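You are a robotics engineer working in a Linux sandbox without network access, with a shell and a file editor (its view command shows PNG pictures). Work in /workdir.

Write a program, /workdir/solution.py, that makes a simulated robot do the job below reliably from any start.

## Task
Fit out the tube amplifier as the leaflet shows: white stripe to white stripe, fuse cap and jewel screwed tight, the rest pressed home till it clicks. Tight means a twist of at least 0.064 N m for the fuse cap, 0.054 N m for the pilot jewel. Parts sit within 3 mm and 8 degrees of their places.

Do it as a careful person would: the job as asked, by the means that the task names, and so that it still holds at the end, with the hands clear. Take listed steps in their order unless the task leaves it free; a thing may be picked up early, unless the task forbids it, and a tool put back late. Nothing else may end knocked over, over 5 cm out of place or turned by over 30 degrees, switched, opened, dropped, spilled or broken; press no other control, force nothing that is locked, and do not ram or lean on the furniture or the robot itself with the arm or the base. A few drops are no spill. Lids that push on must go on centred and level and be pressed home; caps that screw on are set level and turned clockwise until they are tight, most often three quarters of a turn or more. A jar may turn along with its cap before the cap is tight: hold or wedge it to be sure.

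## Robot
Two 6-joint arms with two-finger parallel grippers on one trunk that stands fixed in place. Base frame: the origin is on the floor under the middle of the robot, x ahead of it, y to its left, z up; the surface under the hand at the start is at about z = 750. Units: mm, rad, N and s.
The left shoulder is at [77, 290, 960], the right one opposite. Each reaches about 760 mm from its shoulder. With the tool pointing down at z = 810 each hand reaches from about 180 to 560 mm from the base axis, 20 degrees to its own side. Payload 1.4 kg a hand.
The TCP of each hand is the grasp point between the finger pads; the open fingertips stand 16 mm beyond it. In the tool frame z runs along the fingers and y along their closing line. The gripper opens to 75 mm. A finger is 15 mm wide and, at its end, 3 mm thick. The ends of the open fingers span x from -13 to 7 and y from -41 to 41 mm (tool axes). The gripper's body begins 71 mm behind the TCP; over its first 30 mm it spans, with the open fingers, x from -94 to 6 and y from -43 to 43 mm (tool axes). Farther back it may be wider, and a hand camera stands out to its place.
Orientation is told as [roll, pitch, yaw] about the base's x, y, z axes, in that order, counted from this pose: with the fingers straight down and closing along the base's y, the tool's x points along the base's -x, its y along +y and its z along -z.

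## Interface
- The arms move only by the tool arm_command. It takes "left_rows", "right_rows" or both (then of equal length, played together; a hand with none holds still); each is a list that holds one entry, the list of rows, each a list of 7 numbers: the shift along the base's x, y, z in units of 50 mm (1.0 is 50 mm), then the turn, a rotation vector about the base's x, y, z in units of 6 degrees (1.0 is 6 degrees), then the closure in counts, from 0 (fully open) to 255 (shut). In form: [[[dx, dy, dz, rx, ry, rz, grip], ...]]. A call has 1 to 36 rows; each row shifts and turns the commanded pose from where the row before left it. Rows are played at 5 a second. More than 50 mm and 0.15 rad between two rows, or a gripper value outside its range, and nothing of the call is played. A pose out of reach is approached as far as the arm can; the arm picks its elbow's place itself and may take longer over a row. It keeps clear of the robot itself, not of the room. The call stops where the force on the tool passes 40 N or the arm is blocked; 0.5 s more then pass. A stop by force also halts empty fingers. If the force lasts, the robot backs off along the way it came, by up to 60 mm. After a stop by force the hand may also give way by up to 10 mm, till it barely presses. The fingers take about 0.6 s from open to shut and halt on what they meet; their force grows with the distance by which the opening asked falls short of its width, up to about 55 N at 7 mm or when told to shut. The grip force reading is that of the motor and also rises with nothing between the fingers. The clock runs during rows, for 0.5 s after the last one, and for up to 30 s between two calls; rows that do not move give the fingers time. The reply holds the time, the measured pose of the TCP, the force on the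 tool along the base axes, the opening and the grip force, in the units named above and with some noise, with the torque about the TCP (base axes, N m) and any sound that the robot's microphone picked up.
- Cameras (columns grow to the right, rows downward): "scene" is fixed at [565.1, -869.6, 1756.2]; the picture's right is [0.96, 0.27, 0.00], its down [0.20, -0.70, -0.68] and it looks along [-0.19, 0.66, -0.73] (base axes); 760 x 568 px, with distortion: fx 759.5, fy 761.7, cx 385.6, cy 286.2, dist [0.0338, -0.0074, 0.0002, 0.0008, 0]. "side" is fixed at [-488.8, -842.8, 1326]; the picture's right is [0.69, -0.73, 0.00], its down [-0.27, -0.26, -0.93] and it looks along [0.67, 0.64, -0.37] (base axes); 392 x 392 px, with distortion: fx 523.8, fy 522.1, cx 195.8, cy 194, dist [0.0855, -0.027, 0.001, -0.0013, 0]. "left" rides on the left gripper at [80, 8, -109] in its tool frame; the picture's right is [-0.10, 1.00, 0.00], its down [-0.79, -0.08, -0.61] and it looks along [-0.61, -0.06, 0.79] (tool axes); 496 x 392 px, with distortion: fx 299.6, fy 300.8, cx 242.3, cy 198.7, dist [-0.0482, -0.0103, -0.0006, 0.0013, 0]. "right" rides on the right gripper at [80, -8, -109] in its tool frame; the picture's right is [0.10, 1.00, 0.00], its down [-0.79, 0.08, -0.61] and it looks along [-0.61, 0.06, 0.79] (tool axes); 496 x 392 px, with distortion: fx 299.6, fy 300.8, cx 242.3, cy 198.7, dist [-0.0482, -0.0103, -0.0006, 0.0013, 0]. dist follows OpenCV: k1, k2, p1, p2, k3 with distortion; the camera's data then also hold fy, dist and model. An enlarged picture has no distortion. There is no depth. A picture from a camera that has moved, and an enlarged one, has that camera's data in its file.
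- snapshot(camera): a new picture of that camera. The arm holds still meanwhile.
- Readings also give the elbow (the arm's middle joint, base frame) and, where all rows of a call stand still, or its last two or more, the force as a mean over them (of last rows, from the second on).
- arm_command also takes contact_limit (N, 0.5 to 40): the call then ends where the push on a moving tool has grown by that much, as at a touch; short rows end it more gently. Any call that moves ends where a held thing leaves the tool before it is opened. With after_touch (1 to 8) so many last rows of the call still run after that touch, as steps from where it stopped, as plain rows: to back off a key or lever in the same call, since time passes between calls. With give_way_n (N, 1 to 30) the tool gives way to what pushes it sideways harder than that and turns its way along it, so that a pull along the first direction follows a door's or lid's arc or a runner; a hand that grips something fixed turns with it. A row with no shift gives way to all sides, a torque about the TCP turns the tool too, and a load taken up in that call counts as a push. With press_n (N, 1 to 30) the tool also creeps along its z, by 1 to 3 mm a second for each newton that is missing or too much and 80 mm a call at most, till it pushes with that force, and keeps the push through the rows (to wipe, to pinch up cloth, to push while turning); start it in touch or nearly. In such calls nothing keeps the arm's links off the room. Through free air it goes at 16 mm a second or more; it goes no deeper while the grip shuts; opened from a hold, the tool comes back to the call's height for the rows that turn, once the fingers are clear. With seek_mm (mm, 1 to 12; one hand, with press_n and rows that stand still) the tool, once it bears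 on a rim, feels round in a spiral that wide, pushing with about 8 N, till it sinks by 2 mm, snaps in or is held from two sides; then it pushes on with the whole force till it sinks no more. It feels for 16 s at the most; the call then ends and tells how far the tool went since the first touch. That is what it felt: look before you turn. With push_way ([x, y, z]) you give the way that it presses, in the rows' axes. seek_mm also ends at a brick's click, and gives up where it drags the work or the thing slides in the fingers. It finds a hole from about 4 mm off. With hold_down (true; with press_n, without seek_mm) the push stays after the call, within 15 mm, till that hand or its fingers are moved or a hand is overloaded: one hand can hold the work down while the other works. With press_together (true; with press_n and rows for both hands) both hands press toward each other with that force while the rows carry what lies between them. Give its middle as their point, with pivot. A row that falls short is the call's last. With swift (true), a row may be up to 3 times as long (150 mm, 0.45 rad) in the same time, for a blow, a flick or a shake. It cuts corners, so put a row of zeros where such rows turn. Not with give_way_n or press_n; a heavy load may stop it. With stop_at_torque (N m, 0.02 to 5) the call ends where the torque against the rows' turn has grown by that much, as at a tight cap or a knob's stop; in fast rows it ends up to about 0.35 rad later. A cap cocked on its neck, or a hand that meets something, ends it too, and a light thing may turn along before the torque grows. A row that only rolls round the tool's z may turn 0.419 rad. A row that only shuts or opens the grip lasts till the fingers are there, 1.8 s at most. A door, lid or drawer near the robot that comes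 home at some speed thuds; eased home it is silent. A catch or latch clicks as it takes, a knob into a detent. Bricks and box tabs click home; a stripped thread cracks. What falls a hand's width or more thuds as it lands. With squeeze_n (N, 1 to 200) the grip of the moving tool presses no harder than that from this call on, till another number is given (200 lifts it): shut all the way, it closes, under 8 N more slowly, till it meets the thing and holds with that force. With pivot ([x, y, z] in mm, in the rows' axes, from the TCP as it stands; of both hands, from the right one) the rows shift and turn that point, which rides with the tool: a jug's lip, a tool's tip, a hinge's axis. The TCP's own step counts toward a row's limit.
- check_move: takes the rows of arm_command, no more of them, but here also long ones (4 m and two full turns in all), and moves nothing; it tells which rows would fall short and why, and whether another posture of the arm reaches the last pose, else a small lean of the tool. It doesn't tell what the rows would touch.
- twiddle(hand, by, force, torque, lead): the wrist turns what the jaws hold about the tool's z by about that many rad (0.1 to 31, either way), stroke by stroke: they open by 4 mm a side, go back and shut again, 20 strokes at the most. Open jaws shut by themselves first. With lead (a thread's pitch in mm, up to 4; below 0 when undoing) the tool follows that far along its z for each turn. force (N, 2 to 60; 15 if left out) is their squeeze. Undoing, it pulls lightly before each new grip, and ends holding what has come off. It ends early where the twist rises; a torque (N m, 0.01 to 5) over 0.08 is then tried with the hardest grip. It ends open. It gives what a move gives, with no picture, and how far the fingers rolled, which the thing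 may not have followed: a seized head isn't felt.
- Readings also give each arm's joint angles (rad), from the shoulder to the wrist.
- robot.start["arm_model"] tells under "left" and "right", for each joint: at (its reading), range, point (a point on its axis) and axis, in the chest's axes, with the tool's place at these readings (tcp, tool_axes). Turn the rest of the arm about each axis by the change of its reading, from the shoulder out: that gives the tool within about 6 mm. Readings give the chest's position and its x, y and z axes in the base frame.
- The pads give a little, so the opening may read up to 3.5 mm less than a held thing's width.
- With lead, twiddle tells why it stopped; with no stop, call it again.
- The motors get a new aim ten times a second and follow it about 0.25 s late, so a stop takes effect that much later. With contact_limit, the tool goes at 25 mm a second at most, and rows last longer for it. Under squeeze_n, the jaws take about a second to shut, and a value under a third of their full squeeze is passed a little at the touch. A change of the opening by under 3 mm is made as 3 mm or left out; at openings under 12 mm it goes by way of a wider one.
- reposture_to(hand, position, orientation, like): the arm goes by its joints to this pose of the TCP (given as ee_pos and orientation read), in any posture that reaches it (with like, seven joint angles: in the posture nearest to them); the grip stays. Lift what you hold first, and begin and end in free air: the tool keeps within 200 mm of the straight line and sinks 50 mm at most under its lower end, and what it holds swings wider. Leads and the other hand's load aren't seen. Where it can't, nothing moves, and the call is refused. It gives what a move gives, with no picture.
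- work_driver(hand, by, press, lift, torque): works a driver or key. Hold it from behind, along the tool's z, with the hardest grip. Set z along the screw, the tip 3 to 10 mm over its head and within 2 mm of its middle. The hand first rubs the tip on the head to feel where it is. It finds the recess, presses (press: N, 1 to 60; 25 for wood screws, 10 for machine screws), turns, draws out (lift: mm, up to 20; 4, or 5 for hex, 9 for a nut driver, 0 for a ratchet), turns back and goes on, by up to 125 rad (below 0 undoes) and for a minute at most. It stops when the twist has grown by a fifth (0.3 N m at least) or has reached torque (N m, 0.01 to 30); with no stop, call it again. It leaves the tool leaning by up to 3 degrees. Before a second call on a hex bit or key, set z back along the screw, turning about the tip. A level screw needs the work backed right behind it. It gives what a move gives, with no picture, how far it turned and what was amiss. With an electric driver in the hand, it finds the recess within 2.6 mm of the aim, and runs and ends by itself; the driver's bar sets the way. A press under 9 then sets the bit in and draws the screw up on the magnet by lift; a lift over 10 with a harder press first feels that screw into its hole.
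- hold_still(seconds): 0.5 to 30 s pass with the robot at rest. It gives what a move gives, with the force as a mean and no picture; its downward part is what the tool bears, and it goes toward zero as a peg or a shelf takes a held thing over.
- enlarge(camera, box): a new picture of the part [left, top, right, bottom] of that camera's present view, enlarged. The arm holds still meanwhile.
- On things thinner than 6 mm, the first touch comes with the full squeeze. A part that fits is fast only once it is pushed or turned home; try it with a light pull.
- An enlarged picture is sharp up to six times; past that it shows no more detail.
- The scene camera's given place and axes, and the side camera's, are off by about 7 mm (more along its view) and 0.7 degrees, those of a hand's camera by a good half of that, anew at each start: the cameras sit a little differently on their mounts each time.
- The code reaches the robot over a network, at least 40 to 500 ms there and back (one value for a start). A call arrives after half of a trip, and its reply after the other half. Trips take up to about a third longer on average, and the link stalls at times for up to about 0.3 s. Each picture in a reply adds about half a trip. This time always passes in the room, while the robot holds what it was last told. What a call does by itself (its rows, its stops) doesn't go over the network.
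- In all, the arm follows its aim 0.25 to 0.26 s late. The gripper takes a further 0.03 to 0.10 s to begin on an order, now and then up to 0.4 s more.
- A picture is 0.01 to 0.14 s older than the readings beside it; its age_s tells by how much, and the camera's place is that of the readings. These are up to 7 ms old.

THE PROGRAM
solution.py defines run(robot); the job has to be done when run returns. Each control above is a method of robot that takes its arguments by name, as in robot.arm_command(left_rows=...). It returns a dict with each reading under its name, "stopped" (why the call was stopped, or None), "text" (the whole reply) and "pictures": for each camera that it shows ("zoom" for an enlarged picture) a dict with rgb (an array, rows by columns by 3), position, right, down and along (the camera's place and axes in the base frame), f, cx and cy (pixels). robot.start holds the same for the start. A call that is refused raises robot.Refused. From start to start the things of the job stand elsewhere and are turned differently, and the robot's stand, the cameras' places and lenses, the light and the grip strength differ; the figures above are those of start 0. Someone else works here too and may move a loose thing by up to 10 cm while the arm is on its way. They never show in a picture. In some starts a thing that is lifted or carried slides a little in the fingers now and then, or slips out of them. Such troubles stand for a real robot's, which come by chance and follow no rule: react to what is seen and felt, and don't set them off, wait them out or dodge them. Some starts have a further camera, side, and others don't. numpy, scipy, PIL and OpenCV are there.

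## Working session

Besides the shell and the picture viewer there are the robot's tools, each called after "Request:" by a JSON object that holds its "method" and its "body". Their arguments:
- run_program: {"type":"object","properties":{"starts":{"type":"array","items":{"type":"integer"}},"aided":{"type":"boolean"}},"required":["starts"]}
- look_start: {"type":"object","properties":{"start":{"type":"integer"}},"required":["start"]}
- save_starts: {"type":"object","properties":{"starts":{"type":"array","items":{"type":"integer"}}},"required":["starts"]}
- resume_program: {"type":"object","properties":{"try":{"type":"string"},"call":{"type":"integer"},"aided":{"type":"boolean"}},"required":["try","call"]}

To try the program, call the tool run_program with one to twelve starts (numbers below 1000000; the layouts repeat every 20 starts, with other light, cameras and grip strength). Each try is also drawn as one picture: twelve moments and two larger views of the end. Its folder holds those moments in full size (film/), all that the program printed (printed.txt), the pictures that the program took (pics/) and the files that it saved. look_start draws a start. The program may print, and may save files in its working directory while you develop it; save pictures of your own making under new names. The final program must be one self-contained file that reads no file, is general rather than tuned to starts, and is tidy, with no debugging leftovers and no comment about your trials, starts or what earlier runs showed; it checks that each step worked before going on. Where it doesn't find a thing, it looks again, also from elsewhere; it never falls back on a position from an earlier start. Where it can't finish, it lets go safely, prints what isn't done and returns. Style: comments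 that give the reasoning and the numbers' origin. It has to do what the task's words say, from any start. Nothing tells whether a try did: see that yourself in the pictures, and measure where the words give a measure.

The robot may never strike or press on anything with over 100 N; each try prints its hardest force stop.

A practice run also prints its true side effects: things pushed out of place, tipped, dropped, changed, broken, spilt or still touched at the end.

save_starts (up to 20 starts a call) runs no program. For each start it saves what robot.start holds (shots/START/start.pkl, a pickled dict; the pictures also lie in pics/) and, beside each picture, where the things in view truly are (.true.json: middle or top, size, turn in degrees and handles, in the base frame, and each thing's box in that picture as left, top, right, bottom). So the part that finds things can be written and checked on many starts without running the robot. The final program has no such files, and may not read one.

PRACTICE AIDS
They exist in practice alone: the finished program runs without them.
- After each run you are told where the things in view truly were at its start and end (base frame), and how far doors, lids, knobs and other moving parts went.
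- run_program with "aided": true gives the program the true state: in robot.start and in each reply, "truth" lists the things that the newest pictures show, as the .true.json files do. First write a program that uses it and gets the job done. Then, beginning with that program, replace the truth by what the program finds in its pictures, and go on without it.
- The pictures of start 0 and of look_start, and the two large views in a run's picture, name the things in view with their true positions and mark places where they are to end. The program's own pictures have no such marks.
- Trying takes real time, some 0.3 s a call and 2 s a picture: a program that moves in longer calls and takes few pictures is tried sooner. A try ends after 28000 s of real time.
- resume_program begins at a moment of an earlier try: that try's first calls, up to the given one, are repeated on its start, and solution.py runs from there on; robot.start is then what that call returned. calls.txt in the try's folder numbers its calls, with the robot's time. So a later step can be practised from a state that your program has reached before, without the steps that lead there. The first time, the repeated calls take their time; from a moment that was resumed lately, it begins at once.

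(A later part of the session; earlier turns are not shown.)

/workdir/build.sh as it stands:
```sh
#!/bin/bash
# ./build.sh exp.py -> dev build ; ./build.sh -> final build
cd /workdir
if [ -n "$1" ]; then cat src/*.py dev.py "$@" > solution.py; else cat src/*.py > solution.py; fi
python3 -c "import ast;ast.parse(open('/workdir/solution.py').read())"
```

```bash
cd /workdir && cat src/8_job.py
```

```text
# ---------------------------------------------------------------------------------------------
# Fitting one part
# ---------------------------------------------------------------------------------------------
def attitude(tilt, yaw):
    """The tool's axes with the fingers leaning forward by tilt and turned by yaw (degrees)."""
    return Rotation.from_euler("xyz", [0, -tilt, yaw], degrees=True).as_matrix() @ FINGERS_DOWN


def grasp(part, tilt, yaw):
    """The tool's pose for a part that stands upright. Its axis crosses the middle of the pads'
    ends, 8 mm beyond the TCP."""
    tool = pose(axes=attitude(tilt, yaw)) @ pose((0, 0, -8))
    lowest = carry(tool, [(6, 0, TIP), (-5, 0, TIP)])[:, 2].min()
    return pose(part.pose[:3, 3] + (part.kind.tips - lowest) * UP) @ tool


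def spun(matrix, angle):
    """The pose turned about its own z."""
    return matrix @ pose(axes=turn(angle * UP))


class Fitting:
    """Takes one part from the board and makes it fast on its socket."""
    # Fingers slip at about 1.1 times their squeeze, and a push is stopped at 40 N.
    SQUEEZE = {"click": 45, "thread": 40, "loose": 20}
    PUSHES = (4, 10, 15, 20, 24, 28, 32, 36, 40)
    TWIST = 0.1                # N m beyond the wrist's friction; 0.064 and 0.054 are asked for

    def __init__(self, hand, part, socket):
        self.hand, self.bench, self.part, self.kind = hand, hand.bench, part, part.kind
        self.socket = socket
        self.goal = socket.pose                  # the part's place, as if it stood on the deck
        self.width = 2 * self.kind.shape.radius
        self.over = self.kind.shape.height - self.kind.tips + 12     # this far up, the fingers are clear of it
        self.tilt = self.yaw = None              # the tool's attitude at the part, in degrees
        self.swing = None                        # rad: how a part without a mark is turned on the way
        self.spare = None                        # how much wider than the part the fingers open
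        self.ring = None                         # the part's ring, once it is empty

    @property
    def grip(self):
        return grasp(self.part, self.tilt, self.yaw)

    def astride(self, height, yaw, tilt=None):
        """The grasp on the part where it stands in its socket."""
        seated = Thing(self.kind.shape, raised(self.socket.pose, height), self.kind)
        return grasp(seated, self.tilt if tilt is None else tilt, yaw)

    def place(self, height):
        """The tool's pose that holds the part upright with its foot so high over the goal."""
        return raised(self.goal, height) @ inv(self.hand.held.pose)

    @property
    def foot(self):
        return self.hand.part[2, 3] - self.goal[2, 3]

    @property
    def heading(self):
        """The tool's yaw in degrees."""
        return np.degrees(np.arctan2(-self.hand.tool[0, 1], self.hand.tool[1, 1]))

    @property
    def approach(self):
        """The foot's height at which the part meets the first thing on its way down."""
        tops = [thing.pose[2, 3] + thing.shape.height - DECK for thing in self.bench.things
                if thing is not self.socket and norm(thing.pose[:2, 3] - self.socket.pose[:2, 3]) < 5]
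        return max(tops + [self.kind.mouth])

    # --- planning ---
    def rate(self, tool, thing, spare, least):
        """What speaks against a pose of the tool at a thing: little room, and a poor view."""
        gaps = self.bench.gaps(carry(tool, gripper(self.width + spare)), [thing])
        if gaps.min() < least:
            return np.inf
        eye = (raised(tool, 15) @ self.hand.mount)[:3, 3]
        others = [other for other in self.bench.things if norm(other.pose[:2, 3] - thing.pose[:2, 3]) > 5]
        unseen = hidden(carry(thing.pose, circle(12, 14)[0]), eye, others, BLOCKS).mean()
        return 10 * np.exp(-gaps / 3).sum() + 3 * unseen

    def options(self, spare, least, tight):
        """(cost, tilt, yaw at the part, yaw at the socket), cheapest first. A part with a mark
        turns by just what the mark is off. A threaded one may turn freely, but is best carried
        with the tool upright, as it is screwed. In a tight spot, all else is tried too."""
        mark, thread = self.kind.shape.mark, self.kind.fixing == "thread"
        off = np.degrees(change(self.goal, self.part.pose)[5]) if mark else 0
        yaws, options = range(-120, 121, 15), []
        for tilt in (0,) if thread and not tight else (0, 10, 15, 20, 25, 30, 35, 40):
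            takes = {yaw: self.rate(grasp(self.part, tilt, yaw), self.part, spare, least) for yaw in yaws}
            leaves = {yaw: self.rate(self.astride(self.kind.seat, yaw - off, tilt), self.socket, 10, least)
                      for yaw in yaws}
            for first in yaws:
                for last in yaws if not mark and (thread or tight) else [first]:
                    # At a tilt of 18 degrees the camera has the best view of a part's foot. A
                    # stripe shows only from the front.
                    cost = takes[first] + leaves[last] + 0.03 * abs(tilt - 18) + 0.003 * (abs(first) + abs(last))
                    cost += 0.003 * abs(first - last) + (0.05 * max(0, abs(last) - 50) if mark else 0)
                    options.append((cost, tilt, first, last - off))
        return sorted(option for option in options if option[0] < np.inf)

    def plan(self):
        """Chooses the cheapest option that the arm reaches all the way, and gives its cost."""
        hand, kind = self.hand, self.kind

        @cache
        def takes(tilt, yaw):
            return hand.room(grasp(self.part, tilt, yaw)) > 0.1

        @cache
        def leaves(tilt, yaw):
            tool = self.astride(kind.seat, yaw, tilt)
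            return (hand.room(tool, self.PUSHES[-1] if kind.fixing == "click" else 0) > 0.05
                    and hand.room(raised(tool, kind.shape.height)) > 0.1)

        for self.spare, least, tight in ((14, 2.5, False), (8, 1.0, True)):
            for cost, self.tilt, self.yaw, last in self.options(self.spare, least, tight):
                if takes(self.tilt, self.yaw) and leaves(self.tilt, last):
                    held = Thing(kind.shape, inv(self.grip) @ self.part.pose)
                    points = np.vstack([gripper(self.width), surface(held)])
                    way = hand.route(self.grip, self.astride(self.approach + 15, last), points)
                    if all(hand.room(each) > 0.1 for each in way):
                        self.swing = 0 if kind.shape.mark else np.radians(last - self.yaw)
                        return cost + 100 * tight
        return np.inf

    # --- seeing ---
    def look_at(self, matrix):
        """A look with a close-up of the part, as if it had this pose."""
        height = self.kind.shape.height
        return self.hand.look(carry(matrix, 0.4 * height * UP), 0.8 * height + 45)

    def others(self):
        return [thing for thing in self.bench.things if thing is not self.part]

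    def see_standing(self, slack, within=10):
        """Measures the part where it stands, within some mm and degrees of where it was, and tells
        whether its mark showed. Flutes tell the turn finely; a pointer then only says which is which."""
        part, flutes = self.part, self.kind.shape.flutes
        pictures = self.look_at(part.pose)
        covariance = spread((slack, slack, 0.15), (0.1, 0.1, 4 * slack if flutes else 0.1))
        found, seen = place_thing(pictures, self.hand.camera, part, covariance, self.others())
        if found.share < 0.4:
            self.bench.misses.append((self.kind, part.pose[:3, 3]))
            raise Trouble(f"the {self.kind.name} is not where it stood")
        part.pose = spun(pose((*seen[:2, 3], part.pose[2, 3]), part.pose[:3, :3]), found.step[5] * bool(flutes))
        turned = self.kind.shape.mark and mark_turn(pictures[1], self.hand.camera, part, within, self.others())
        if turned:
            pitch = 2 * np.pi / flutes if flutes else 1e-3
            part.pose = spun(part.pose, pitch * round(turned / pitch))
        return turned is not None

    def see_held(self, resting_at=None):
        """Measures how the part sits in the fingers. One view tells its distance poorly, so a
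        slide is taken only if it explains the pictures much better. Where the part rests on
        something, its height is known, and with that its distance."""
        hand = self.hand
        pictures = self.look_at(hand.part)
        if hand.reading("opening") < self.width - 4:
            raise Trouble(f"the {self.kind.name} slipped out of the fingers")
        guess = Thing(self.kind.shape, hand.part)
        near, far = spread(0.6, (0.8, 0.8, 0.1)), spread((2.5, 2.5, 6), (4, 4, 0.1))
        if resting_at is not None:
            guess.pose, near = raised(guess.pose, resting_at - self.foot), spread((1.5, 1.5, 0.25), (1.5, 1.5, 0.1))
        fits = [place_thing(pictures, hand.camera, guess, covariance, self.others(), coarse)
                for covariance, coarse in ((near, False), (far, True))]
        found, seen = fits[int(fits[1][0].share > fits[0][0].share + 0.18)]
        if found.share > 0.35:
            hand.held.pose = inv(hand.tool) @ seen

    # --- doing ---
    def shut(self, squeeze=None):
        self.hand.set_opening(0, squeeze_n=squeeze or self.SQUEEZE[self.kind.fixing])
        if abs(self.hand.reading("opening") - self.width + 1) > 3:
            raise Trouble(f"the fingers did not close on the {self.kind.name}")

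    def hover(self):
        """Goes over the part and sees that it is still there. A mark that doesn't show is sought
        from other sides; if it stands turned, the grasp is planned anew."""
        hand, planned = self.hand, self.part.pose
        hand.set_opening(self.width + self.spare)
        for aside in (0, 45, -45, 90, -90):
            tool = raised(grasp(self.part, self.tilt, self.yaw + aside), self.over)
            if aside == 0 or hand.room(tool) > 0.1:
                hand.travel(tool)
                if self.see_standing(3, 180) or not self.kind.shape.mark:
                    break
        else:
            raise Trouble(f"the {self.kind.name}'s mark does not show")
        step = change(planned, self.part.pose)
        if aside or norm(step[:2]) > 2.5 or abs(step[5]) > np.radians(6):
            if self.plan() == np.inf:
                raise Trouble(f"the {self.kind.name} is out of reach as it stands")
            hand.set_opening(self.width + self.spare)
            hand.travel(raised(self.grip, self.over))
            hand.look()

    def take(self):
        hand, part = self.hand, self.part
        self.hover()
        hand.go(raised(self.grip, self.over), 3)
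        self.see_standing(1)
        hand.go(raised(self.grip, self.over - 6), 1.5)
        hand.go(self.grip, 1.5, speed=60)
        self.see_standing(0.5)
        hand.go(self.grip, 1.2, speed=60)
        self.shut()
        self.see_standing(0.7)
        part.pose = spun(part.pose, -self.swing)
        hand.held = Thing(self.kind.shape, inv(hand.tool) @ part.pose)
        self.bench.things.remove(part)
        if self.kind.ring:
            self.ring = Thing(self.kind.ring, part.pose)
            self.bench.things.append(self.ring)
        hand.glide([raised(hand.aim, 25)], 50)

    def come_down(self, height):
        """Lines the part up just over a height. It sinks in short steps and is corrected on the
        way: a joint that turns back first has to cross 2 to 3 mm of friction and play."""
        hand = self.hand
        for above, look in ((12, True), (9, False), (6.5, False), (4.5, True), (3, False), (1.8, False)):
            if above < 12 and self.foot < height + above + 0.5:
                above = max(self.foot - height - 0.5, 1.0)
            hand.go(self.place(height + above), 0.4, speed=50, tries=1)
            if look:
                self.see_held()

    def enter(self, mouth):
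        """Gets the part past a rim at this height. The play is only about 0.4 mm; a part that comes
        down on the rim is led round in growing circles under a light push until it drops in."""
        hand = self.hand
        for _ in range(5):
            self.come_down(mouth)
            hand.glide([raised(hand.aim, mouth - 3 - self.foot)], 15)
            for radii in ((2, 4.5), (4.5, 6.5), (6.5, 8), None):
                if self.foot < mouth - 1.5:
                    return
                if radii:
                    self.circle(mouth, 2.5, *radii)
            self.see_held(resting_at=mouth)
            hand.glide([hand.command_for(self.place(mouth + 14))], 40)
        raise Trouble(f"the {self.kind.name} does not go in")

    def circle(self, height, force, first, last):
        """Two rounds of the command about the place. Some 3 mm of its radius go into friction."""
        hand = self.hand
        middle = hand.command_for(self.place(height), force)
        hand.glide([pose(radius * outward(angle)) @ middle for radius, angle in
                    zip(np.linspace(first, last, 16), np.arange(16) * np.pi / 4)] + [middle], 40)

    def push(self, height, *forces):
        """Leads the push on a part at this height through these forces."""
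        return self.hand.steer([self.hand.command_for(self.place(height), force) for force in forces], 50)

    def press(self):
        """Pushes harder step by step until the part clicks, and eases off again. The links bend
        by about 0.3 mm for each newton; a part that reads farther off is slipping."""
        hand, seat = self.hand, self.kind.seat
        for attempt in range(3):
            if attempt:
                self.regrip(seat + 1, self.heading, squeeze=200)
                self.circle(seat, 8, 4, 6)
            for force in self.PUSHES:
                stop = self.push(seat, force)
                astray = norm(hand.part[:2, 3] - self.goal[:2, 3]) > 4 + 0.4 * force or self.foot < seat - 4 - 0.3 * force
                if hand.clicked or stop or astray:
                    break
            self.push(seat, *np.arange(0 if stop else force - 6, 0, -6), 0)
            if hand.clicked:
                return
        raise Trouble(f"the {self.kind.name} did not click")

    def roll(self, height, yaw, force=0, **options):
        """Turns the upright tool about the socket's axis. The readings' error changes with the
        wrist's angle, so the way is led through a pose every 8 degrees."""
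        hand = self.hand
        way = np.linspace((self.heading, force), (yaw, 0), 2 + int(abs(yaw - self.heading) / 8))[1:]
        return hand.steer([hand.command_for(self.astride(height, each), push) for each, push in way], 220, **options)

    def regrip(self, height, yaw, squeeze=None):
        """Lets go of the part in its socket and takes hold of it anew."""
        hand = self.hand
        hand.held = None
        hand.set_opening(self.width + 12)
        if abs(yaw - self.heading) > 10:
            self.roll(height, yaw)
        if norm(hand.angles - hand.last_look[0]) > 0.15:
            hand.look()
        hand.go(self.astride(height, yaw), 1.2)
        self.shut(squeeze)
        hand.held = Thing(self.kind.shape, inv(hand.tool) @ raised(self.goal, height))

    def screw(self):
        """Clockwise strokes until the twist stops one, and the next one too as soon as it starts.
        The fingers slip before they can strip the thread."""
        hand, height = self.hand, self.kind.seat + 1.5

        def free(yaw):
            tool = self.astride(height, yaw, 0)
            return hand.room(tool) > 0.12 and self.bench.gaps(carry(tool, gripper(self.width + 12))).min() > 2

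        stroke = max((list(yaws) for clear, yaws in groupby(range(75, -106, -15), free) if clear), key=len, default=[])
        if len(stroke) < 4:
            raise Trouble(f"there is no room to turn the {self.kind.name}")
        first, last = stroke[0], stroke[-1]
        if self.tilt or not last + 10 < self.heading < first + 20:
            self.let_go()
            self.tilt = 0
            hand.travel(raised(self.astride(height, first), self.over))
            hand.look()
            self.regrip(height, first)
        snug = False
        for _ in range(20):
            stop = self.roll(height, last, 2.5, stop_at_torque=self.TWIST) or ""
            if snug and "torque" in stop and self.heading > first - 30:
                # A stop lets the wrist spring back, so the last twist is a clockwise one.
                self.roll(height, self.heading - 15)
                return
            snug = "torque" in stop
            self.regrip(height, first)
        raise Trouble(f"the {self.kind.name} does not get tight")

    def let_go(self):
        hand = self.hand
        hand.held = None
        hand.set_opening(self.width + 10)
        hand.glide([raised(hand.aim, self.over + 3)], 50)

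    def put_back(self):
        """Stands the part where it came from or, failing that, on what is under it."""
        hand, rim = self.hand, self.kind.ring.height if self.ring else 0
        self.socket, self.goal = None, self.part.pose
        try:
            hand.glide([raised(hand.aim, self.kind.shape.height)], 50)
            hand.travel(self.place(rim + 15))
            hand.look()
            if self.ring:
                self.enter(rim)
                self.bench.things.remove(self.ring)
            else:
                self.come_down(0)
            self.push(0, 2, 0)
            self.bench.things.append(self.part)
        except Trouble:
            hand.steer([raised(hand.aim, -self.foot)], contact_limit=6)
        self.let_go()

    def check(self):
        """Looks, if need be twice, whether the part sits where it should."""
        seated = Thing(self.kind.shape, raised(self.goal, self.kind.seat))
        others = self.others()
        self.bench.things.append(seated)
        for _ in range(2):
            pictures = self.look_at(seated.pose)
            found, _ = place_thing(pictures, self.hand.camera, seated, spread((0.4, 0.4, 3), 0.5), others)
            turned = self.kind.shape.mark and mark_turn(pictures[1], self.hand.camera, seated, 30, others)
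            if found.share > 0.3 and norm(found.step[:3]) < 2 and abs(turned or 0) < np.radians(10):
                return
            self.hand.glide([raised(self.hand.aim, 20)])
        raise Trouble(f"the {self.kind.name} does not sit at its place")

    def bring(self):
        """Takes the part and gets it into its socket. If that fails, it is stood back."""
        hand = self.hand
        try:
            self.take()
            hand.travel(self.place(self.approach + 15))
            hand.look()
            hand.clicked = False
            if self.approach > self.kind.mouth:
                self.come_down(self.approach)
            self.enter(self.kind.mouth)
        except Trouble:
            if hand.held and hand.reading("opening") > self.width - 4:
                self.put_back()
            else:
                self.let_go()
            raise

    def fasten(self):
        """Makes the part fast, and lets go of it whether that works or not."""
        try:
            if self.kind.fixing == "click":
                self.press()
            elif self.kind.fixing == "thread":
                self.push(self.kind.seat + 2, 4)
                self.screw()
            else:
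                self.push(self.kind.seat, 4, 0)
        finally:
            self.let_go()
        self.check()
```

```bash
cd /workdir && cat src/9_run.py dev.py exp.py
```

```text
# ---------------------------------------------------------------------------------------------
# The whole job
# ---------------------------------------------------------------------------------------------
def locate_chassis(robot):
    """What the cameras agree on. If none shows the chassis, the hands look from 50 mm aside."""
    shots = robot.start["pictures"]
    for aside in (None, (-1, 0), (1, 0), (0, 1), (0, -1)):
        if aside:
            there, back = ([[[way * aside[0], way * aside[1], 0, 0, 0, 0, 0]] * 2] for way in (0.5, -0.5))
            robot.arm_command(left_rows=there, right_rows=there)
            shots = {name: robot.snapshot(camera=name)["pictures"][name] for name in shots}
            robot.arm_command(left_rows=back, right_rows=back)
        seen = [find_chassis(Picture(shot)) for shot in shots.values()]
        steps = [change(np.eye(4), chassis) for chassis in seen if chassis is not None]
        if steps:
            return moved(np.eye(4), np.median(steps, axis=0))
    raise Trouble("no camera shows the chassis")


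class Job:
    # Where the left hand looks from (x, y, z, tilt, yaw): at the chassis, and at its end of the
    # board. The right hand's places are their mirror images. A hand waits at the first viewpoint.
    OVERVIEWS = ((-110, 130, 240, 0, 0), (-80, 150, 210, 5, 0), (-70, 170, 210, 5, -25))
    VIEWPOINTS = ((-65, 275, 195, 3, 0), (10, 280, 180, 10, 0), (-70, 235, 190, 10, 30), (-40, 320, 190, 5, -20))

    def __init__(self, robot, todo):
        self.todo = todo
        self.bench = Bench(locate_chassis(robot))
        self.hands = [Hand(robot, self.bench, side) for side in ("left", "right")]
        self.busy = None                         # the hand that is not at its waiting place

    def send(self, hand, viewpoint):
        x, y, z, tilt, yaw = viewpoint
        side = 1 if hand.side == "left" else -1
        hand.travel(pose((x, side * y, z), attitude(tilt, side * yaw)))

    def use(self, hand):
        """Only one hand is over the chassis at a time."""
        if self.busy and self.busy is not hand:
            self.send(self.busy, self.VIEWPOINTS[0])
        self.busy = hand

    def survey(self, askew=0):
        """Finds the parts that are still to be fitted: on the board or else up to 10 cm beside it."""
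        wanted, views = [kind for kind, _ in self.todo], []
        for hand in self.hands:
            self.use(hand)
            hand.set_opening(75)
            for viewpoint in self.VIEWPOINTS:
                self.send(hand, np.add(viewpoint, (0, -askew, 0, 0, askew)))
                views.append((hand.look()[0], hand.camera))
        parts = find_parts(views, self.bench, wanted, 0)
        if len(parts) < len(wanted):
            parts = find_parts(views, self.bench, wanted, 90)
        self.bench.things = [thing for thing in self.bench.things if not thing.kind] + parts

    def choose(self, kind, socket):
        """The easiest part of a kind, for the hand on its side or else for the other one."""
        parts = [thing for thing in self.bench.things if thing.kind is kind]
        for far in (False, True):
            options = [Fitting(self.hands[int((part.pose[1, 3] < 0) != far)], part, socket) for part in parts]
            costs = [option.plan() for option in options]
            if min(costs, default=np.inf) < np.inf:
                return options[int(np.argmin(costs))]
        raise Trouble(f"no {kind.name} is in sight and within reach")

    def fit_next(self):
        """Fits the leaflet's next part. If it can't be brought, the board is looked over anew."""
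        kind, name = self.todo[0]
        for askew in (0, 12, -12, None):
            try:
                fitting = self.choose(kind, SOCKETS[name])
                self.use(fitting.hand)
                fitting.bring()
                break
            except Trouble as trouble:
                if askew is None:
                    raise
                print(f"Looking again, as {trouble}.")
                self.survey(askew)
        fitting.fasten()
        self.todo.pop(0)

    def run(self):
        try:
            for hand in self.hands:
                hand.calibrate()
                for viewpoint in self.OVERVIEWS:
                    if not hand.last_look:
                        self.send(hand, viewpoint)
                        hand.look()
            self.survey()
            while self.todo:
                self.fit_next()
        finally:
            self.use(None)


def run(robot):
    todo = list(LEAFLET)
    try:
        Job(robot, todo).run()
    except (Trouble, robot.Refused) as trouble:
        print(f"Stopped, as {trouble}.")
    if todo:
        print("Not done: " + "; ".join(f"{kind.name} ({name})" for kind, name in todo))
    else:
        print("All parts are fitted.")

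# ======================= development only =======================
import pickle, os, time, traceback
np.set_printoptions(precision=2, suppress=True, linewidth=200)
class Rec:
    def __init__(s, robot):
        s.robot = robot; s.start = robot.start; s.log = []; s.Refused = robot.Refused
    def __getattr__(s, name):
        def f(**kw):
            t = time.time(); r = getattr(s.robot, name)(**kw); r['real'] = time.time() - t
            for p in r.get('pictures', {}).values(): p['n'] = len(s.log) + 1
            s.log.append((name, kw, r)); return r
        return f
    def save(s):
        L = [(n, kw, {k: ({c: {a: b for a, b in p.items() if a != 'rgb'} for c, p in v.items()} if k == 'pictures' else v) for k, v in r.items()}) for n, kw, r in s.log]
        pickle.dump((s.start, L), open('log.pkl', 'wb'))
REC = None
_print = print; LOGF = None
def print(*a, **k):
    _print(*a, **k, file=LOGF, flush=True) if LOGF else _print(*a, **k)
def deg(step): return np.r_[step[:3], np.degrees(step[3:])]
OVER = [0]
def overlay(views, placing, tag, out='.'):
    ims = []
    for pic, pts, ways in views:
        im = cv2.resize(np.clip(pic.rgb[..., ::-1], 0, 255).astype(np.uint8), None, fx=1.5, fy=1.5, interpolation=cv2.INTER_CUBIC)
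        for u in pic.project(carry(placing, pts)):
            cv2.circle(im, tuple(np.round(((u + .5) * 1.5 - .5) * 16).astype(int)), 12, (0, 255, 0), -1, cv2.LINE_AA, 4)
        ims.append(im)
    H = max(i.shape[0] for i in ims)
    ims = [np.pad(i, ((0, H - i.shape[0]), (0, 0), (0, 0))) for i in ims][:4]
    OVER[0] += 1
    cv2.imwrite(f'{out}/ov{OVER[0]:03d}_{tag}.jpg', np.hstack(ims), [cv2.IMWRITE_JPEG_QUALITY, 88])
_fit = fit
OUT = '.'; VERB = True; DRAW = True
def fit(edges_in_view, guess, covariance, coarse=True):
    import sys
    t = time.time(); r = _fit(edges_in_view, guess, covariance, coarse)
    who = sys._getframe(1).f_code.co_name + '/' + sys._getframe(2).f_code.co_name
    placing = guess @ moved(np.eye(4), r.step)
    if DRAW: overlay(edges_in_view(placing), placing, who.replace('/', '-'), OUT)
    sd = deg(np.sqrt(np.diag(inv(r.information + inv(covariance)))))
    if VERB: print(f'   fit ov{OVER[0]:03d} #{len(REC.log) if REC else 0} {who} step {deg(r.step)} sd {sd} share {r.share:.2f} n {r.count} {time.time() - t:.1f}s')
    return r
def show(h, tag=''):
    r = h.reply; T = h.tool
    e = np.degrees(Rotation.from_matrix(T[:3, :3] @ FINGERS_DOWN).as_euler('xyz'))
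    print(f"#{len(REC.log)} {tag} t {r['time_s']} tool {T[:3, 3]} {e} F {h.reading('force')} T {h.reading('wrist_torque')} op {h.reading('opening')} gf {h.reading('gripper_force')} {r['stopped'] or ''}")
def said(h):
    print('   SAID:', ' | '.join(l for l in h.reply['text'].split('\n') if not l.startswith(('left_', 'right_', 'chest', 'time_s'))))
TRUE_PARTS = [('fuse', 388, 195), ('fuse cap', 328, 195), ('jewel', 328, 257)] + [('knob', 328, y) for y in (-235, -297, -359)] + \
    [('preamp tube', 392, y) for y in (-235, -297, -359)] + [('shield', 456, y) for y in (-235, -297, -359)] + \
    [('power tube', 454, 257), ('power tube', 454, 319), ('filter can', 388, 319), ('rectifier', 454, 195)]
KINDS = {k.name: k for k, _ in LEAFLET}
def true_bench():
    b = Bench(pose((392, -20, 759.8))); parts = []
    for k, x, y in TRUE_PARTS:
        t = Thing(KINDS[k].standing, pose((x - 392, y + 20, 0)), KINDS[k]); parts.append(t); b.things.append(t)
    return b, parts
CUR = [None]
_steer = Hand.steer
def steer(h, aims, *a, **k):
    import sys
    r = _steer(h, aims, *a, **k); f = sys._getframe(1); names = []
    while f and len(names) < 3:
        if f.f_code.co_name not in ('glide', '<listcomp>'): names.append(f.f_code.co_name)
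        f = f.f_back
    if names[0] == 'look': return r
    c = CUR[0]
    if c and c.hand is not h: c = None
    if c and h.held: P = h.part; d = deg(change(c.goal, P)); w = 'part'
    elif c and c.tilt is not None and c.part in h.bench.things: d = deg(change(grasp(c.part, c.tilt, c.yaw), h.tool)); w = 'grip'
    else: T = h.tool; d = np.r_[T[:3, 3], np.degrees(Rotation.from_matrix(T[:3, :3] @ FINGERS_DOWN).as_euler('xyz'))]; w = 'tool'
    F = lambda v, n=1: ' '.join(f'{x:.{n}f}' for x in v)
    print(f"#{len(REC.log)} {'<'.join(names)} t{h.reply['time_s']:.0f} {w} [{F(d[:3])}] [{F(d[3:])}] lag [{F(change(h.read, h.aim)[:3], 0)}] F [{F(h.reading('force'), 0)}] Tz {h.reading('wrist_torque')[2]:.2f} op {h.reading('opening')} {h.reply.get('heard', '')} {r or ''}")
    return r
Hand.steer = steer
_mark = mark_turn
def mark_turn(*a, **k):
    r = _mark(*a, **k); print('   mark', None if r is None else round(np.degrees(r), 1)); return r
_run = run
_bring = Fitting.bring
def bring(j):
    print('=====', j.kind.name, j.hand.side, j.part.pose[:2, 3], j.tilt, j.yaw, 'swing', round(np.degrees(j.swing)), 'spare', j.spare, 't', j.hand.reply['time_s']); CUR[0] = j
    return _bring(j)
Fitting.bring = bring
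_fasten = Fitting.fasten
def fasten(j):
    _fasten(j); print('DONE', j.kind.name); CUR[0] = None
Fitting.fasten = fasten
_init = Trouble.__init__
def tinit(e, *a): _init(e, *a); print('TROUBLE', *a); _print('TROUBLE', *a, len(REC.log))
Trouble.__init__ = tinit
_find = find_parts
def find_parts(views, bench, wanted, margin):
    global DRAW, VERB
    pickle.dump(([({k: v for k, v in p.__dict__.items() if k != '_distances'}, c) for p, c in views]), open(f'views{len(REC.log)}.pkl', 'wb'))
    keep = DRAW, VERB; DRAW = VERB = False; parts = _find(views, bench, wanted, margin); DRAW, VERB = keep
    T = true_bench()[1]
    print('SURVEY', len(parts), 'of', len(wanted), [round(float(min(norm(q.pose[:2, 3] - p.pose[:2, 3]) for q in T if q.kind is p.kind)), 1) for p in parts])
    return parts
_locate = locate_chassis
def locate_chassis(robot):
    c = _locate(robot); print('CHASSIS', deg(change(pose((392, -20, 759.8)), c))); return c
def run(robot):
    global REC, LOGF
    LOGF = open('dev.txt', 'w')
    REC = Rec(robot)
    t0 = time.time()
    try: main(REC)
    except Exception: print(traceback.format_exc()); _print(traceback.format_exc()[-600:])
    finally: REC.save(); print('real time', round(time.time() - t0), 'in calls', round(sum(l[2]['real'] for l in REC.log)))
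def main(robot):
    _run(robot)
```

```bash
cd /workdir && ./build.sh exp.py && cat st2.py summ.py
```

```text
import re,glob,sys,numpy as np,collections
D=collections.defaultdict(list)
pat=re.compile(r'#(\d+) (\S+) t\d+ part \[(.*?)\] \[(.*?)\] lag \[(.*?)\] F \[(.*?)\]')
V=lambda s:np.array([float(x) for x in s.split()])
for d in sorted(sum([glob.glob(f'runs/{int(a):03d}_start*') for a in sys.argv[2:]],[])):
    for p in open(d+'/dev.txt').read().split('=====')[1:]:
        if 'DONE' not in p: continue
        name,side=re.match(r' (.*?) (left|right)',p).groups()
        ev=[m for m in pat.finditer(p)]
        seq=[(m[2].split('<')[0],V(m[3]),V(m[6])) for m in ev if re.match(r'(enter|circle)<(bring|enter)',m[2])]
        D[name].append((d[-2:],seq))
np.set_printoptions(precision=1,suppress=True,linewidth=200)
for k,v in D.items():
    first=np.array([s[0][1] for _,s in v]); last=np.array([s[-1][1] for _,s in v]); n=np.array([len(s) for _,s in v])
    print(k,len(v),'direct',(n==1).sum(),'1c',(n==2).sum(),'2c',(n==3).sum(),'3c',(n==4).sum(),'more',(n>4).sum(),'| touch xy',first[:,:2].mean(0),first[:,:2].std(0),'| in xy',last[:,:2].mean(0),last[:,:2].std(0))
    if re.search(sys.argv[1],k):
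        for st,s in v:
            if len(s)>4: print('   ',st,' '.join(f"{a[0]}({b[0]:.1f},{b[1]:.1f},{b[2]:.1f}|{f[2]:.0f})" for a,b,f in s))
import sys, re, glob
def parts(d):
    txt = open(d + '/dev.txt').read(); return txt.split('=====')
AB = {'fuse': 'Fu', 'fuse cap': 'Cap', 'jewel': 'Jw', 'knob': 'K', 'preamp tube': 'V', 'shield': 'S', 'power tube': 'P', 'filter can': 'Can', 'rectifier': 'R'}
PUSHES = (4, 10, 15, 20, 24, 28, 32, 36, 40)
for d in sorted(sum([glob.glob(f'/workdir/runs/{int(a.split(":")[0]):03d}_start{(a.split(":") + ["*"])[1]}') for a in sys.argv[1:]], [])):
    head, *P = parts(d); out = []
    for p in P:
        name = re.match(r' (.*?) (left|right)', p).group(1)
        att = len(re.findall(r'^#\d+ enter<bring', p, re.M)); circ = len(re.findall(r'^#\d+ circle<enter', p, re.M))
        s = f'{AB[name]}:{(att + 1) // 2}/{circ}'
        pr = re.findall(r'^#\d+ push<press.*F \[\S+ \S+ (\S+)\].*op \S+ (.*)$', p, re.M)
        for f, h in pr:
            if 'snap' in h: s += f' {f}N'
        if len(re.findall(r'regrip<press', p)): s += ' RETRY'
        if name in ('fuse cap', 'jewel'):
            r = re.findall(r'^#\d+ roll<screw.*$', p, re.M); s += ' ' + ''.join('T' if 'torque' in x else '.' for x in r)
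        c = re.findall(r'check step \[(.*?)\].*share (\S+)', p)
        if c:
            v = [float(x) for x in c[-1][0].split()]
            if len(c) > 1 or float(c[-1][1]) < 0.55 or max(map(abs, v[:3])) > 1.2: s += f' chk{len(c)}({c[-1][1]} z{v[2]:.1f})'
        for t in re.findall(r'^TROUBLE (.*)', p, re.M): s += f' !!{t[:60]}'
        for t in re.findall(r'op \S+ (thud|crack|\w+) ', p):
            if t not in ('snap',): s += f' <{t}>'
        if 'DONE' not in p: s += ' NOTDONE'
        out.append(s)
    print(d.split('/')[-1], re.findall(r'SURVEY (\d+)', head), re.findall(r'^TROUBLE (.*)', head, re.M) or '', ' | '.join(out), re.findall(r'real time (\d+)', P[-1] if P else head), 'CRASH' if 'Traceback' in open(d + '/dev.txt').read() else '')
```

Request:
{"method": "run_program", "body": {"starts": [46,47,49,50]}}

```text
start 46: the program ran to its end; ended at 1509 s after 967 calls; force stops 0; side effects: none; picture: runs/016_start46/film.png
truly, at the start (base frame, mm): mains fuse middle [388.0, 195.0, 776.0], turned -90.0 degrees; fuse cap middle [328.0, 195.0, 770.0], turned -90.0 degrees; pilot jewel middle [328.0, 257.0, 770.0], turned -90.0 degrees; amplifier knob middle [328.0, -235.0, 768.0], turned -90.0 degrees; amplifier knob middle [328.0, -297.0, 768.0], turned -90.0 degrees; amplifier knob middle [328.0, -359.0, 768.0], turned -90.0 degrees; preamp tube middle [392.0, -235.0, 788.0], turned -90.0 degrees; preamp tube middle [392.0, -297.0, 788.0], turned -90.0 degrees; preamp tube middle [392.0, -359.0, 788.0], turned -90.0 degrees; tube shield middle [456.0, -235.0, 791.0], turned -90.0 degrees; tube shield middle [456.0, -297.0, 791.0], turned -90.0 degrees; tube shield middle [456.0, -359.0, 791.0], turned -90.0 degrees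; rectifier tube middle [454.0, 195.0, 810.0], turned -90.0 degrees; power tube middle [454.0, 257.0, 806.0], turned -90.0 degrees; power tube middle [454.0, 319.0, 806.0], turned -90.0 degrees; filter can middle [388.0, 319.0, 800.0], turned -90.0 degrees
truly, at the end (base frame, mm): fuse cap middle [344.0, 60.0, 831.0], turned -90.0 degrees; pilot jewel middle [336.0, 6.0, 815.0], turned -45.0 degrees; amplifier knob middle [338.0, -154.0, 816.0], turned -90.0 degrees; amplifier knob middle [338.0, -102.0, 816.0], turned -90.0 degrees; amplifier knob middle [338.0, -50.0, 816.0], turned -90.0 degrees; preamp tube middle [384.0, 10.0, 836.0], turned -90.0 degrees; preamp tube middle [384.0, -50.0, 836.0], turned -90.0 degrees; preamp tube middle [384.0, -110.0, 836.0], turned -90.0 degrees; tube shield middle [384.0, 10.0, 837.0], turned -90.0 degrees; tube shield middle [384.0, -50.0, 837.0], turned -90.0 degrees; tube shield middle [384.0, -110.0, 837.0], turned -90.0 degrees; rectifier tube middle [436.0, 42.0, 855.0], turned -90.0 degrees; power tube middle [436.0, -20.0, 851.0], turned -91.0 degrees; power tube middle [436.0, -82.0, 851.0], turned -92.0 degrees; filter can middle [366.0, 110.0, 845.0], turned -91.0 degrees; paper roll middle [575.0, 155.0, 778.0], turned 180.0 degrees

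start 47: the program ran to its end; ended at 1284 s after 1087 calls; force stops 0; side effects: none; picture: runs/016_start47/film.png
truly, at the start (base frame, mm): mains fuse middle [388.0, 195.0, 776.0], turned -90.0 degrees; fuse cap middle [328.0, 195.0, 770.0], turned -90.0 degrees; pilot jewel middle [328.0, 257.0, 770.0], turned -90.0 degrees; amplifier knob middle [328.0, -235.0, 768.0], turned -90.0 degrees; amplifier knob middle [328.0, -297.0, 768.0], turned -90.0 degrees; amplifier knob middle [328.0, -359.0, 768.0], turned -90.0 degrees; preamp tube middle [392.0, -235.0, 788.0], turned -90.0 degrees; preamp tube middle [392.0, -297.0, 788.0], turned -90.0 degrees; preamp tube middle [392.0, -359.0, 788.0], turned -90.0 degrees; tube shield middle [456.0, -235.0, 791.0], turned -90.0 degrees; tube shield middle [456.0, -297.0, 791.0], turned -90.0 degrees; tube shield middle [456.0, -359.0, 791.0], turned -90.0 degrees; rectifier tube middle [454.0, 195.0, 810.0], turned -90.0 degrees; power tube middle [454.0, 257.0, 806.0], turned -90.0 degrees; power tube middle [454.0, 319.0, 806.0], turned -90.0 degrees; filter can middle [388.0, 319.0, 800.0], turned -90.0 degrees
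truly, at the end (base frame, mm): fuse cap middle [344.0, 60.0, 831.0], turned -112.0 degrees; pilot jewel middle [336.0, 6.0, 815.0], turned -45.0 degrees; amplifier knob middle [338.0, -154.0, 816.0], turned -89.0 degrees; amplifier knob middle [338.0, -102.0, 816.0], turned -91.0 degrees; amplifier knob middle [338.0, -50.0, 816.0], turned -90.0 degrees; preamp tube middle [384.0, 10.0, 836.0], turned -90.0 degrees; preamp tube middle [384.0, -50.0, 836.0], turned -90.0 degrees; preamp tube middle [384.0, -110.0, 836.0], turned -90.0 degrees; tube shield middle [384.0, 10.0, 837.0], turned -90.0 degrees; tube shield middle [384.0, -50.0, 837.0], turned -90.0 degrees; tube shield middle [384.0, -110.0, 837.0], turned -91.0 degrees; rectifier tube middle [436.0, 42.0, 855.0], turned -92.0 degrees; power tube middle [436.0, -82.0, 851.0], turned -90.0 degrees; power tube middle [436.0, -20.0, 851.0], turned -91.0 degrees; filter can middle [366.0, 110.0, 845.0], turned -91.0 degrees; paper roll middle [575.0, 155.0, 778.0], turned 180.0 degrees

start 49: the program ran to its end; ended at 1269 s after 947 calls; force stops 0; side effects: none; picture: runs/016_start49/film.png
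truly, at the start (base frame, mm): mains fuse middle [388.0, 195.0, 776.0], turned -90.0 degrees; fuse cap middle [328.0, 195.0, 770.0], turned -90.0 degrees; pilot jewel middle [328.0, 257.0, 770.0], turned -90.0 degrees; amplifier knob middle [328.0, -235.0, 768.0], turned -90.0 degrees; amplifier knob middle [328.0, -297.0, 768.0], turned -90.0 degrees; amplifier knob middle [328.0, -359.0, 768.0], turned -90.0 degrees; preamp tube middle [392.0, -235.0, 788.0], turned -90.0 degrees; preamp tube middle [392.0, -297.0, 788.0], turned -90.0 degrees; preamp tube middle [392.0, -359.0, 788.0], turned -90.0 degrees; tube shield middle [456.0, -235.0, 791.0], turned -90.0 degrees; tube shield middle [456.0, -297.0, 791.0], turned -90.0 degrees; tube shield middle [456.0, -359.0, 791.0], turned -90.0 degrees; rectifier tube middle [454.0, 195.0, 810.0], turned -90.0 degrees; power tube middle [454.0, 257.0, 806.0], turned -90.0 degrees; power tube middle [454.0, 319.0, 806.0], turned -90.0 degrees; filter can middle [388.0, 319.0, 800.0], turned -90.0 degrees
truly, at the end (base frame, mm): fuse cap middle [344.0, 60.0, 831.0], turned -90.0 degrees; pilot jewel middle [336.0, 6.0, 815.0], turned -45.0 degrees; amplifier knob middle [338.0, -154.0, 816.0], turned -90.0 degrees; amplifier knob middle [338.0, -102.0, 816.0], turned -90.0 degrees; amplifier knob middle [338.0, -50.0, 816.0], turned -90.0 degrees; preamp tube middle [384.0, 10.0, 836.0], turned -90.0 degrees; preamp tube middle [384.0, -50.0, 836.0], turned -90.0 degrees; preamp tube middle [384.0, -110.0, 836.0], turned -90.0 degrees; tube shield middle [384.0, 10.0, 837.0], turned -89.0 degrees; tube shield middle [384.0, -50.0, 837.0], turned -90.0 degrees; tube shield middle [384.0, -110.0, 837.0], turned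 -90.0 degrees; rectifier tube middle [436.0, 42.0, 855.0], turned -91.0 degrees; power tube middle [436.0, -20.0, 851.0], turned -91.0 degrees; power tube middle [436.0, -82.0, 851.0], turned -91.0 degrees; filter can middle [366.0, 110.0, 845.0], turned -90.0 degrees; paper roll middle [575.0, 155.0, 778.0], turned 180.0 degrees

start 50: the program ran to its end; ended at 1371 s after 976 calls; force stops 0; side effects: none; picture: runs/016_start50/film.png
truly, at the start (base frame, mm): mains fuse middle [388.0, 195.0, 776.0], turned -90.0 degrees; fuse cap middle [328.0, 195.0, 770.0], turned -90.0 degrees; pilot jewel middle [328.0, 257.0, 770.0], turned -90.0 degrees; amplifier knob middle [328.0, -235.0, 768.0], turned -90.0 degrees; amplifier knob middle [328.0, -297.0, 768.0], turned -90.0 degrees; amplifier knob middle [328.0, -359.0, 768.0], turned -90.0 degrees; preamp tube middle [392.0, -235.0, 788.0], turned -90.0 degrees; preamp tube middle [392.0, -297.0, 788.0], turned -90.0 degrees; preamp tube middle [392.0, -359.0, 788.0], turned -90.0 degrees; tube shield middle [456.0, -235.0, 791.0], turned -90.0 degrees; tube shield middle [456.0, -297.0, 791.0], turned -90.0 degrees; tube shield middle [456.0, -359.0, 791.0], turned -90.0 degrees; rectifier tube middle [454.0, 195.0, 810.0], turned -90.0 degrees; power tube middle [454.0, 257.0, 806.0], turned -90.0 degrees; power tube middle [454.0, 319.0, 806.0], turned -90.0 degrees; filter can middle [388.0, 319.0, 800.0], turned -90.0 degrees
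truly, at the end (base frame, mm): mains fuse middle [344.0, 60.0, 821.0], turned -91.0 degrees; fuse cap middle [344.0, 60.0, 831.0], turned -90.0 degrees; pilot jewel middle [336.0, 6.0, 815.0], turned -45.0 degrees; amplifier knob middle [338.0, -154.0, 816.0], turned -90.0 degrees; amplifier knob middle [338.0, -102.0, 816.0], turned -91.0 degrees; amplifier knob middle [338.0, -50.0, 816.0], turned -90.0 degrees; preamp tube middle [384.0, 10.0, 836.0], turned -90.0 degrees; preamp tube middle [384.0, -50.0, 836.0], turned -90.0 degrees; preamp tube middle [384.0, -110.0, 836.0], turned -91.0 degrees; tube shield middle [384.0, 10.0, 837.0], turned -90.0 degrees; tube shield middle [384.0, -50.0, 837.0], turned -90.0 degrees; tube shield middle [384.0, -110.0, 837.0], turned -90.0 degrees; rectifier tube middle [436.0, 42.0, 855.0], turned -90.0 degrees; power tube middle [436.0, -20.0, 851.0], turned -91.0 degrees; power tube middle [436.0, -82.0, 851.0], turned -92.0 degrees; filter can middle [366.0, 110.0, 845.0], turned -90.0 degrees
```

```bash
cd /workdir && python3 summ.py 16; python3 st2.py xxx 16; for s in 46 47 49 50; do cat runs/016_start$s/printed.txt | head; grep '=====' runs/016_start$s/dev.txt | head -4; done
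```

```text
016_start46 ['16']  Fu:1/0 | Cap:1/2 ......TT. | Jw:1/1 ....TT. | K:1/1 18N | K:1/0 19N | K:1/0 15N | V:1/0 25N | V:1/1 21N | V:1/0 27N | S:1/0 19N | S:1/0 21N | S:2/4 26N | P:1/1 18N | P:1/1 7N | Can:1/0 19N | R:1/1 17N ['2021'] 
016_start47 ['16']  Fu:1/0 | Cap:1/2 ......TT. | Jw:1/1 ....TT. | K:1/1 21N | K:4/9 19N | K:1/0 13N | V:1/1 19N | V:1/1 14N | V:1/0 19N chk1(0.49 z-0.2) | S:2/4 18N | S:1/0 26N | S:4/11 19N | P:1/0 13N | P:1/1 8N | Can:1/1 14N | R:1/0 10N ['1939'] 
016_start49 ['16']  Fu:1/1 | Cap:1/2 ......TT. | Jw:1/0 ....TT. | K:1/3 20N | K:1/1 21N | K:1/2 18N | V:1/1 10N | V:1/1 19N | V:1/1 25N | S:1/0 19N | S:1/0 18N | S:1/1 22N | P:1/1 16N | P:1/1 13N | Can:1/2 22N | R:1/0 17N ['1781'] 
016_start50 ['16']  Fu:1/1 | Cap:1/3 ......TT. | Jw:1/1 ....TT. | K:1/1 22N | K:1/1 24N | K:1/0 21N | V:1/0 24N | V:1/0 14N | V:1/1 23N | S:1/1 19N | S:1/1 21N | S:1/3 28N | P:1/2 13N | P:1/1 19N | Can:1/0 19N | R:1/1 12N ['1922'] 
fuse 4 direct 2 1c 2 2c 0 3c 0 more 0 | touch xy [ 0.3 -0.2] [0.6 0.6] | in xy [-0.6  0.2] [0.6 0.5]
fuse cap 4 direct 0 1c 0 2c 3 3c 1 more 0 | touch xy [-0.5  0.2] [0.6 0.7] | in xy [-0.2  0.3] [0.1 0.2]
jewel 4 direct 1 1c 3 2c 0 3c 0 more 0 | touch xy [-0.  -0.2] [0.3 0.4] | in xy [-0.1  0.3] [0.3 0.5]
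knob 12 direct 4 1c 5 2c 1 3c 1 more 1 | touch xy [0.4 0.2] [0.5 0.3] | in xy [0.5 0.2] [0.5 0.3]
preamp tube 12 direct 5 1c 7 2c 0 3c 0 more 0 | touch xy [0.5 0.5] [0.5 0.6] | in xy [-0.  -0.1] [0.5 0.4]
shield 12 direct 5 1c 3 2c 0 3c 1 more 3 | touch xy [0.2 0.4] [0.8 0.4] | in xy [-0.6  0. ] [0.7 0.3]
power tube 8 direct 1 1c 6 2c 1 3c 0 more 0 | touch xy [ 1.  -1.5] [0.9 1. ] | in xy [-0.6  0.9] [0.4 0.4]
filter can 4 direct 2 1c 1 2c 1 3c 0 more 0 | touch xy [ 0.5 -0.1] [0.4 0.7] | in xy [-0.2  0.5] [0.6 0.3]
rectifier 4 direct 2 1c 2 2c 0 3c 0 more 0 | touch xy [ 0.8 -0.3] [1.1 1. ] | in xy [-0.5  0.5] [0.6 0.1]
===== fuse left [ -3.87 214.9 ] 30 0 swing 0 spare 14 t 52.3
===== fuse cap left [-63.81 214.97] 0 60 swing 0 spare 14 t 157.2
===== jewel left [-63.83 276.96] 0 -45 swing 45 spare 14 t 356.4
===== knob right [ -64.07 -338.71] 20 0 swing 0 spare 14 t 99.7
===== fuse left [ -3.85 214.81] 30 0 swing 0 spare 14 t 35.6
===== fuse cap left [-63.81 214.95] 0 60 swing 0 spare 14 t 111.2
===== jewel left [-63.97 277.33] 0 -45 swing 45 spare 14 t 288.9
===== knob right [ -63.15 -338.84] 20 0 swing 0 spare 14 t 75.7
===== fuse left [ -3.66 214.71] 30 0 swing 0 spare 14 t 41.4
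===== fuse cap left [-63.72 214.94] 0 60 swing 0 spare 14 t 130.9
===== jewel left [-64.  277.8] 0 -45 swing 45 spare 14 t 314.9
===== knob right [ -64.09 -338.69] 20 0 swing 0 spare 14 t 84.4
===== fuse left [ -3.94 214.84] 30 0 swing 0 spare 14 t 43.4
===== fuse cap left [-63.83 215.01] 0 60 swing 0 spare 14 t 133.3
===== jewel left [-63.94 277.04] 0 -45 swing 45 spare 14 t 344.8
===== knob right [ -64.09 -338.69] 20 0 swing 0 spare 14 t 86.4
```

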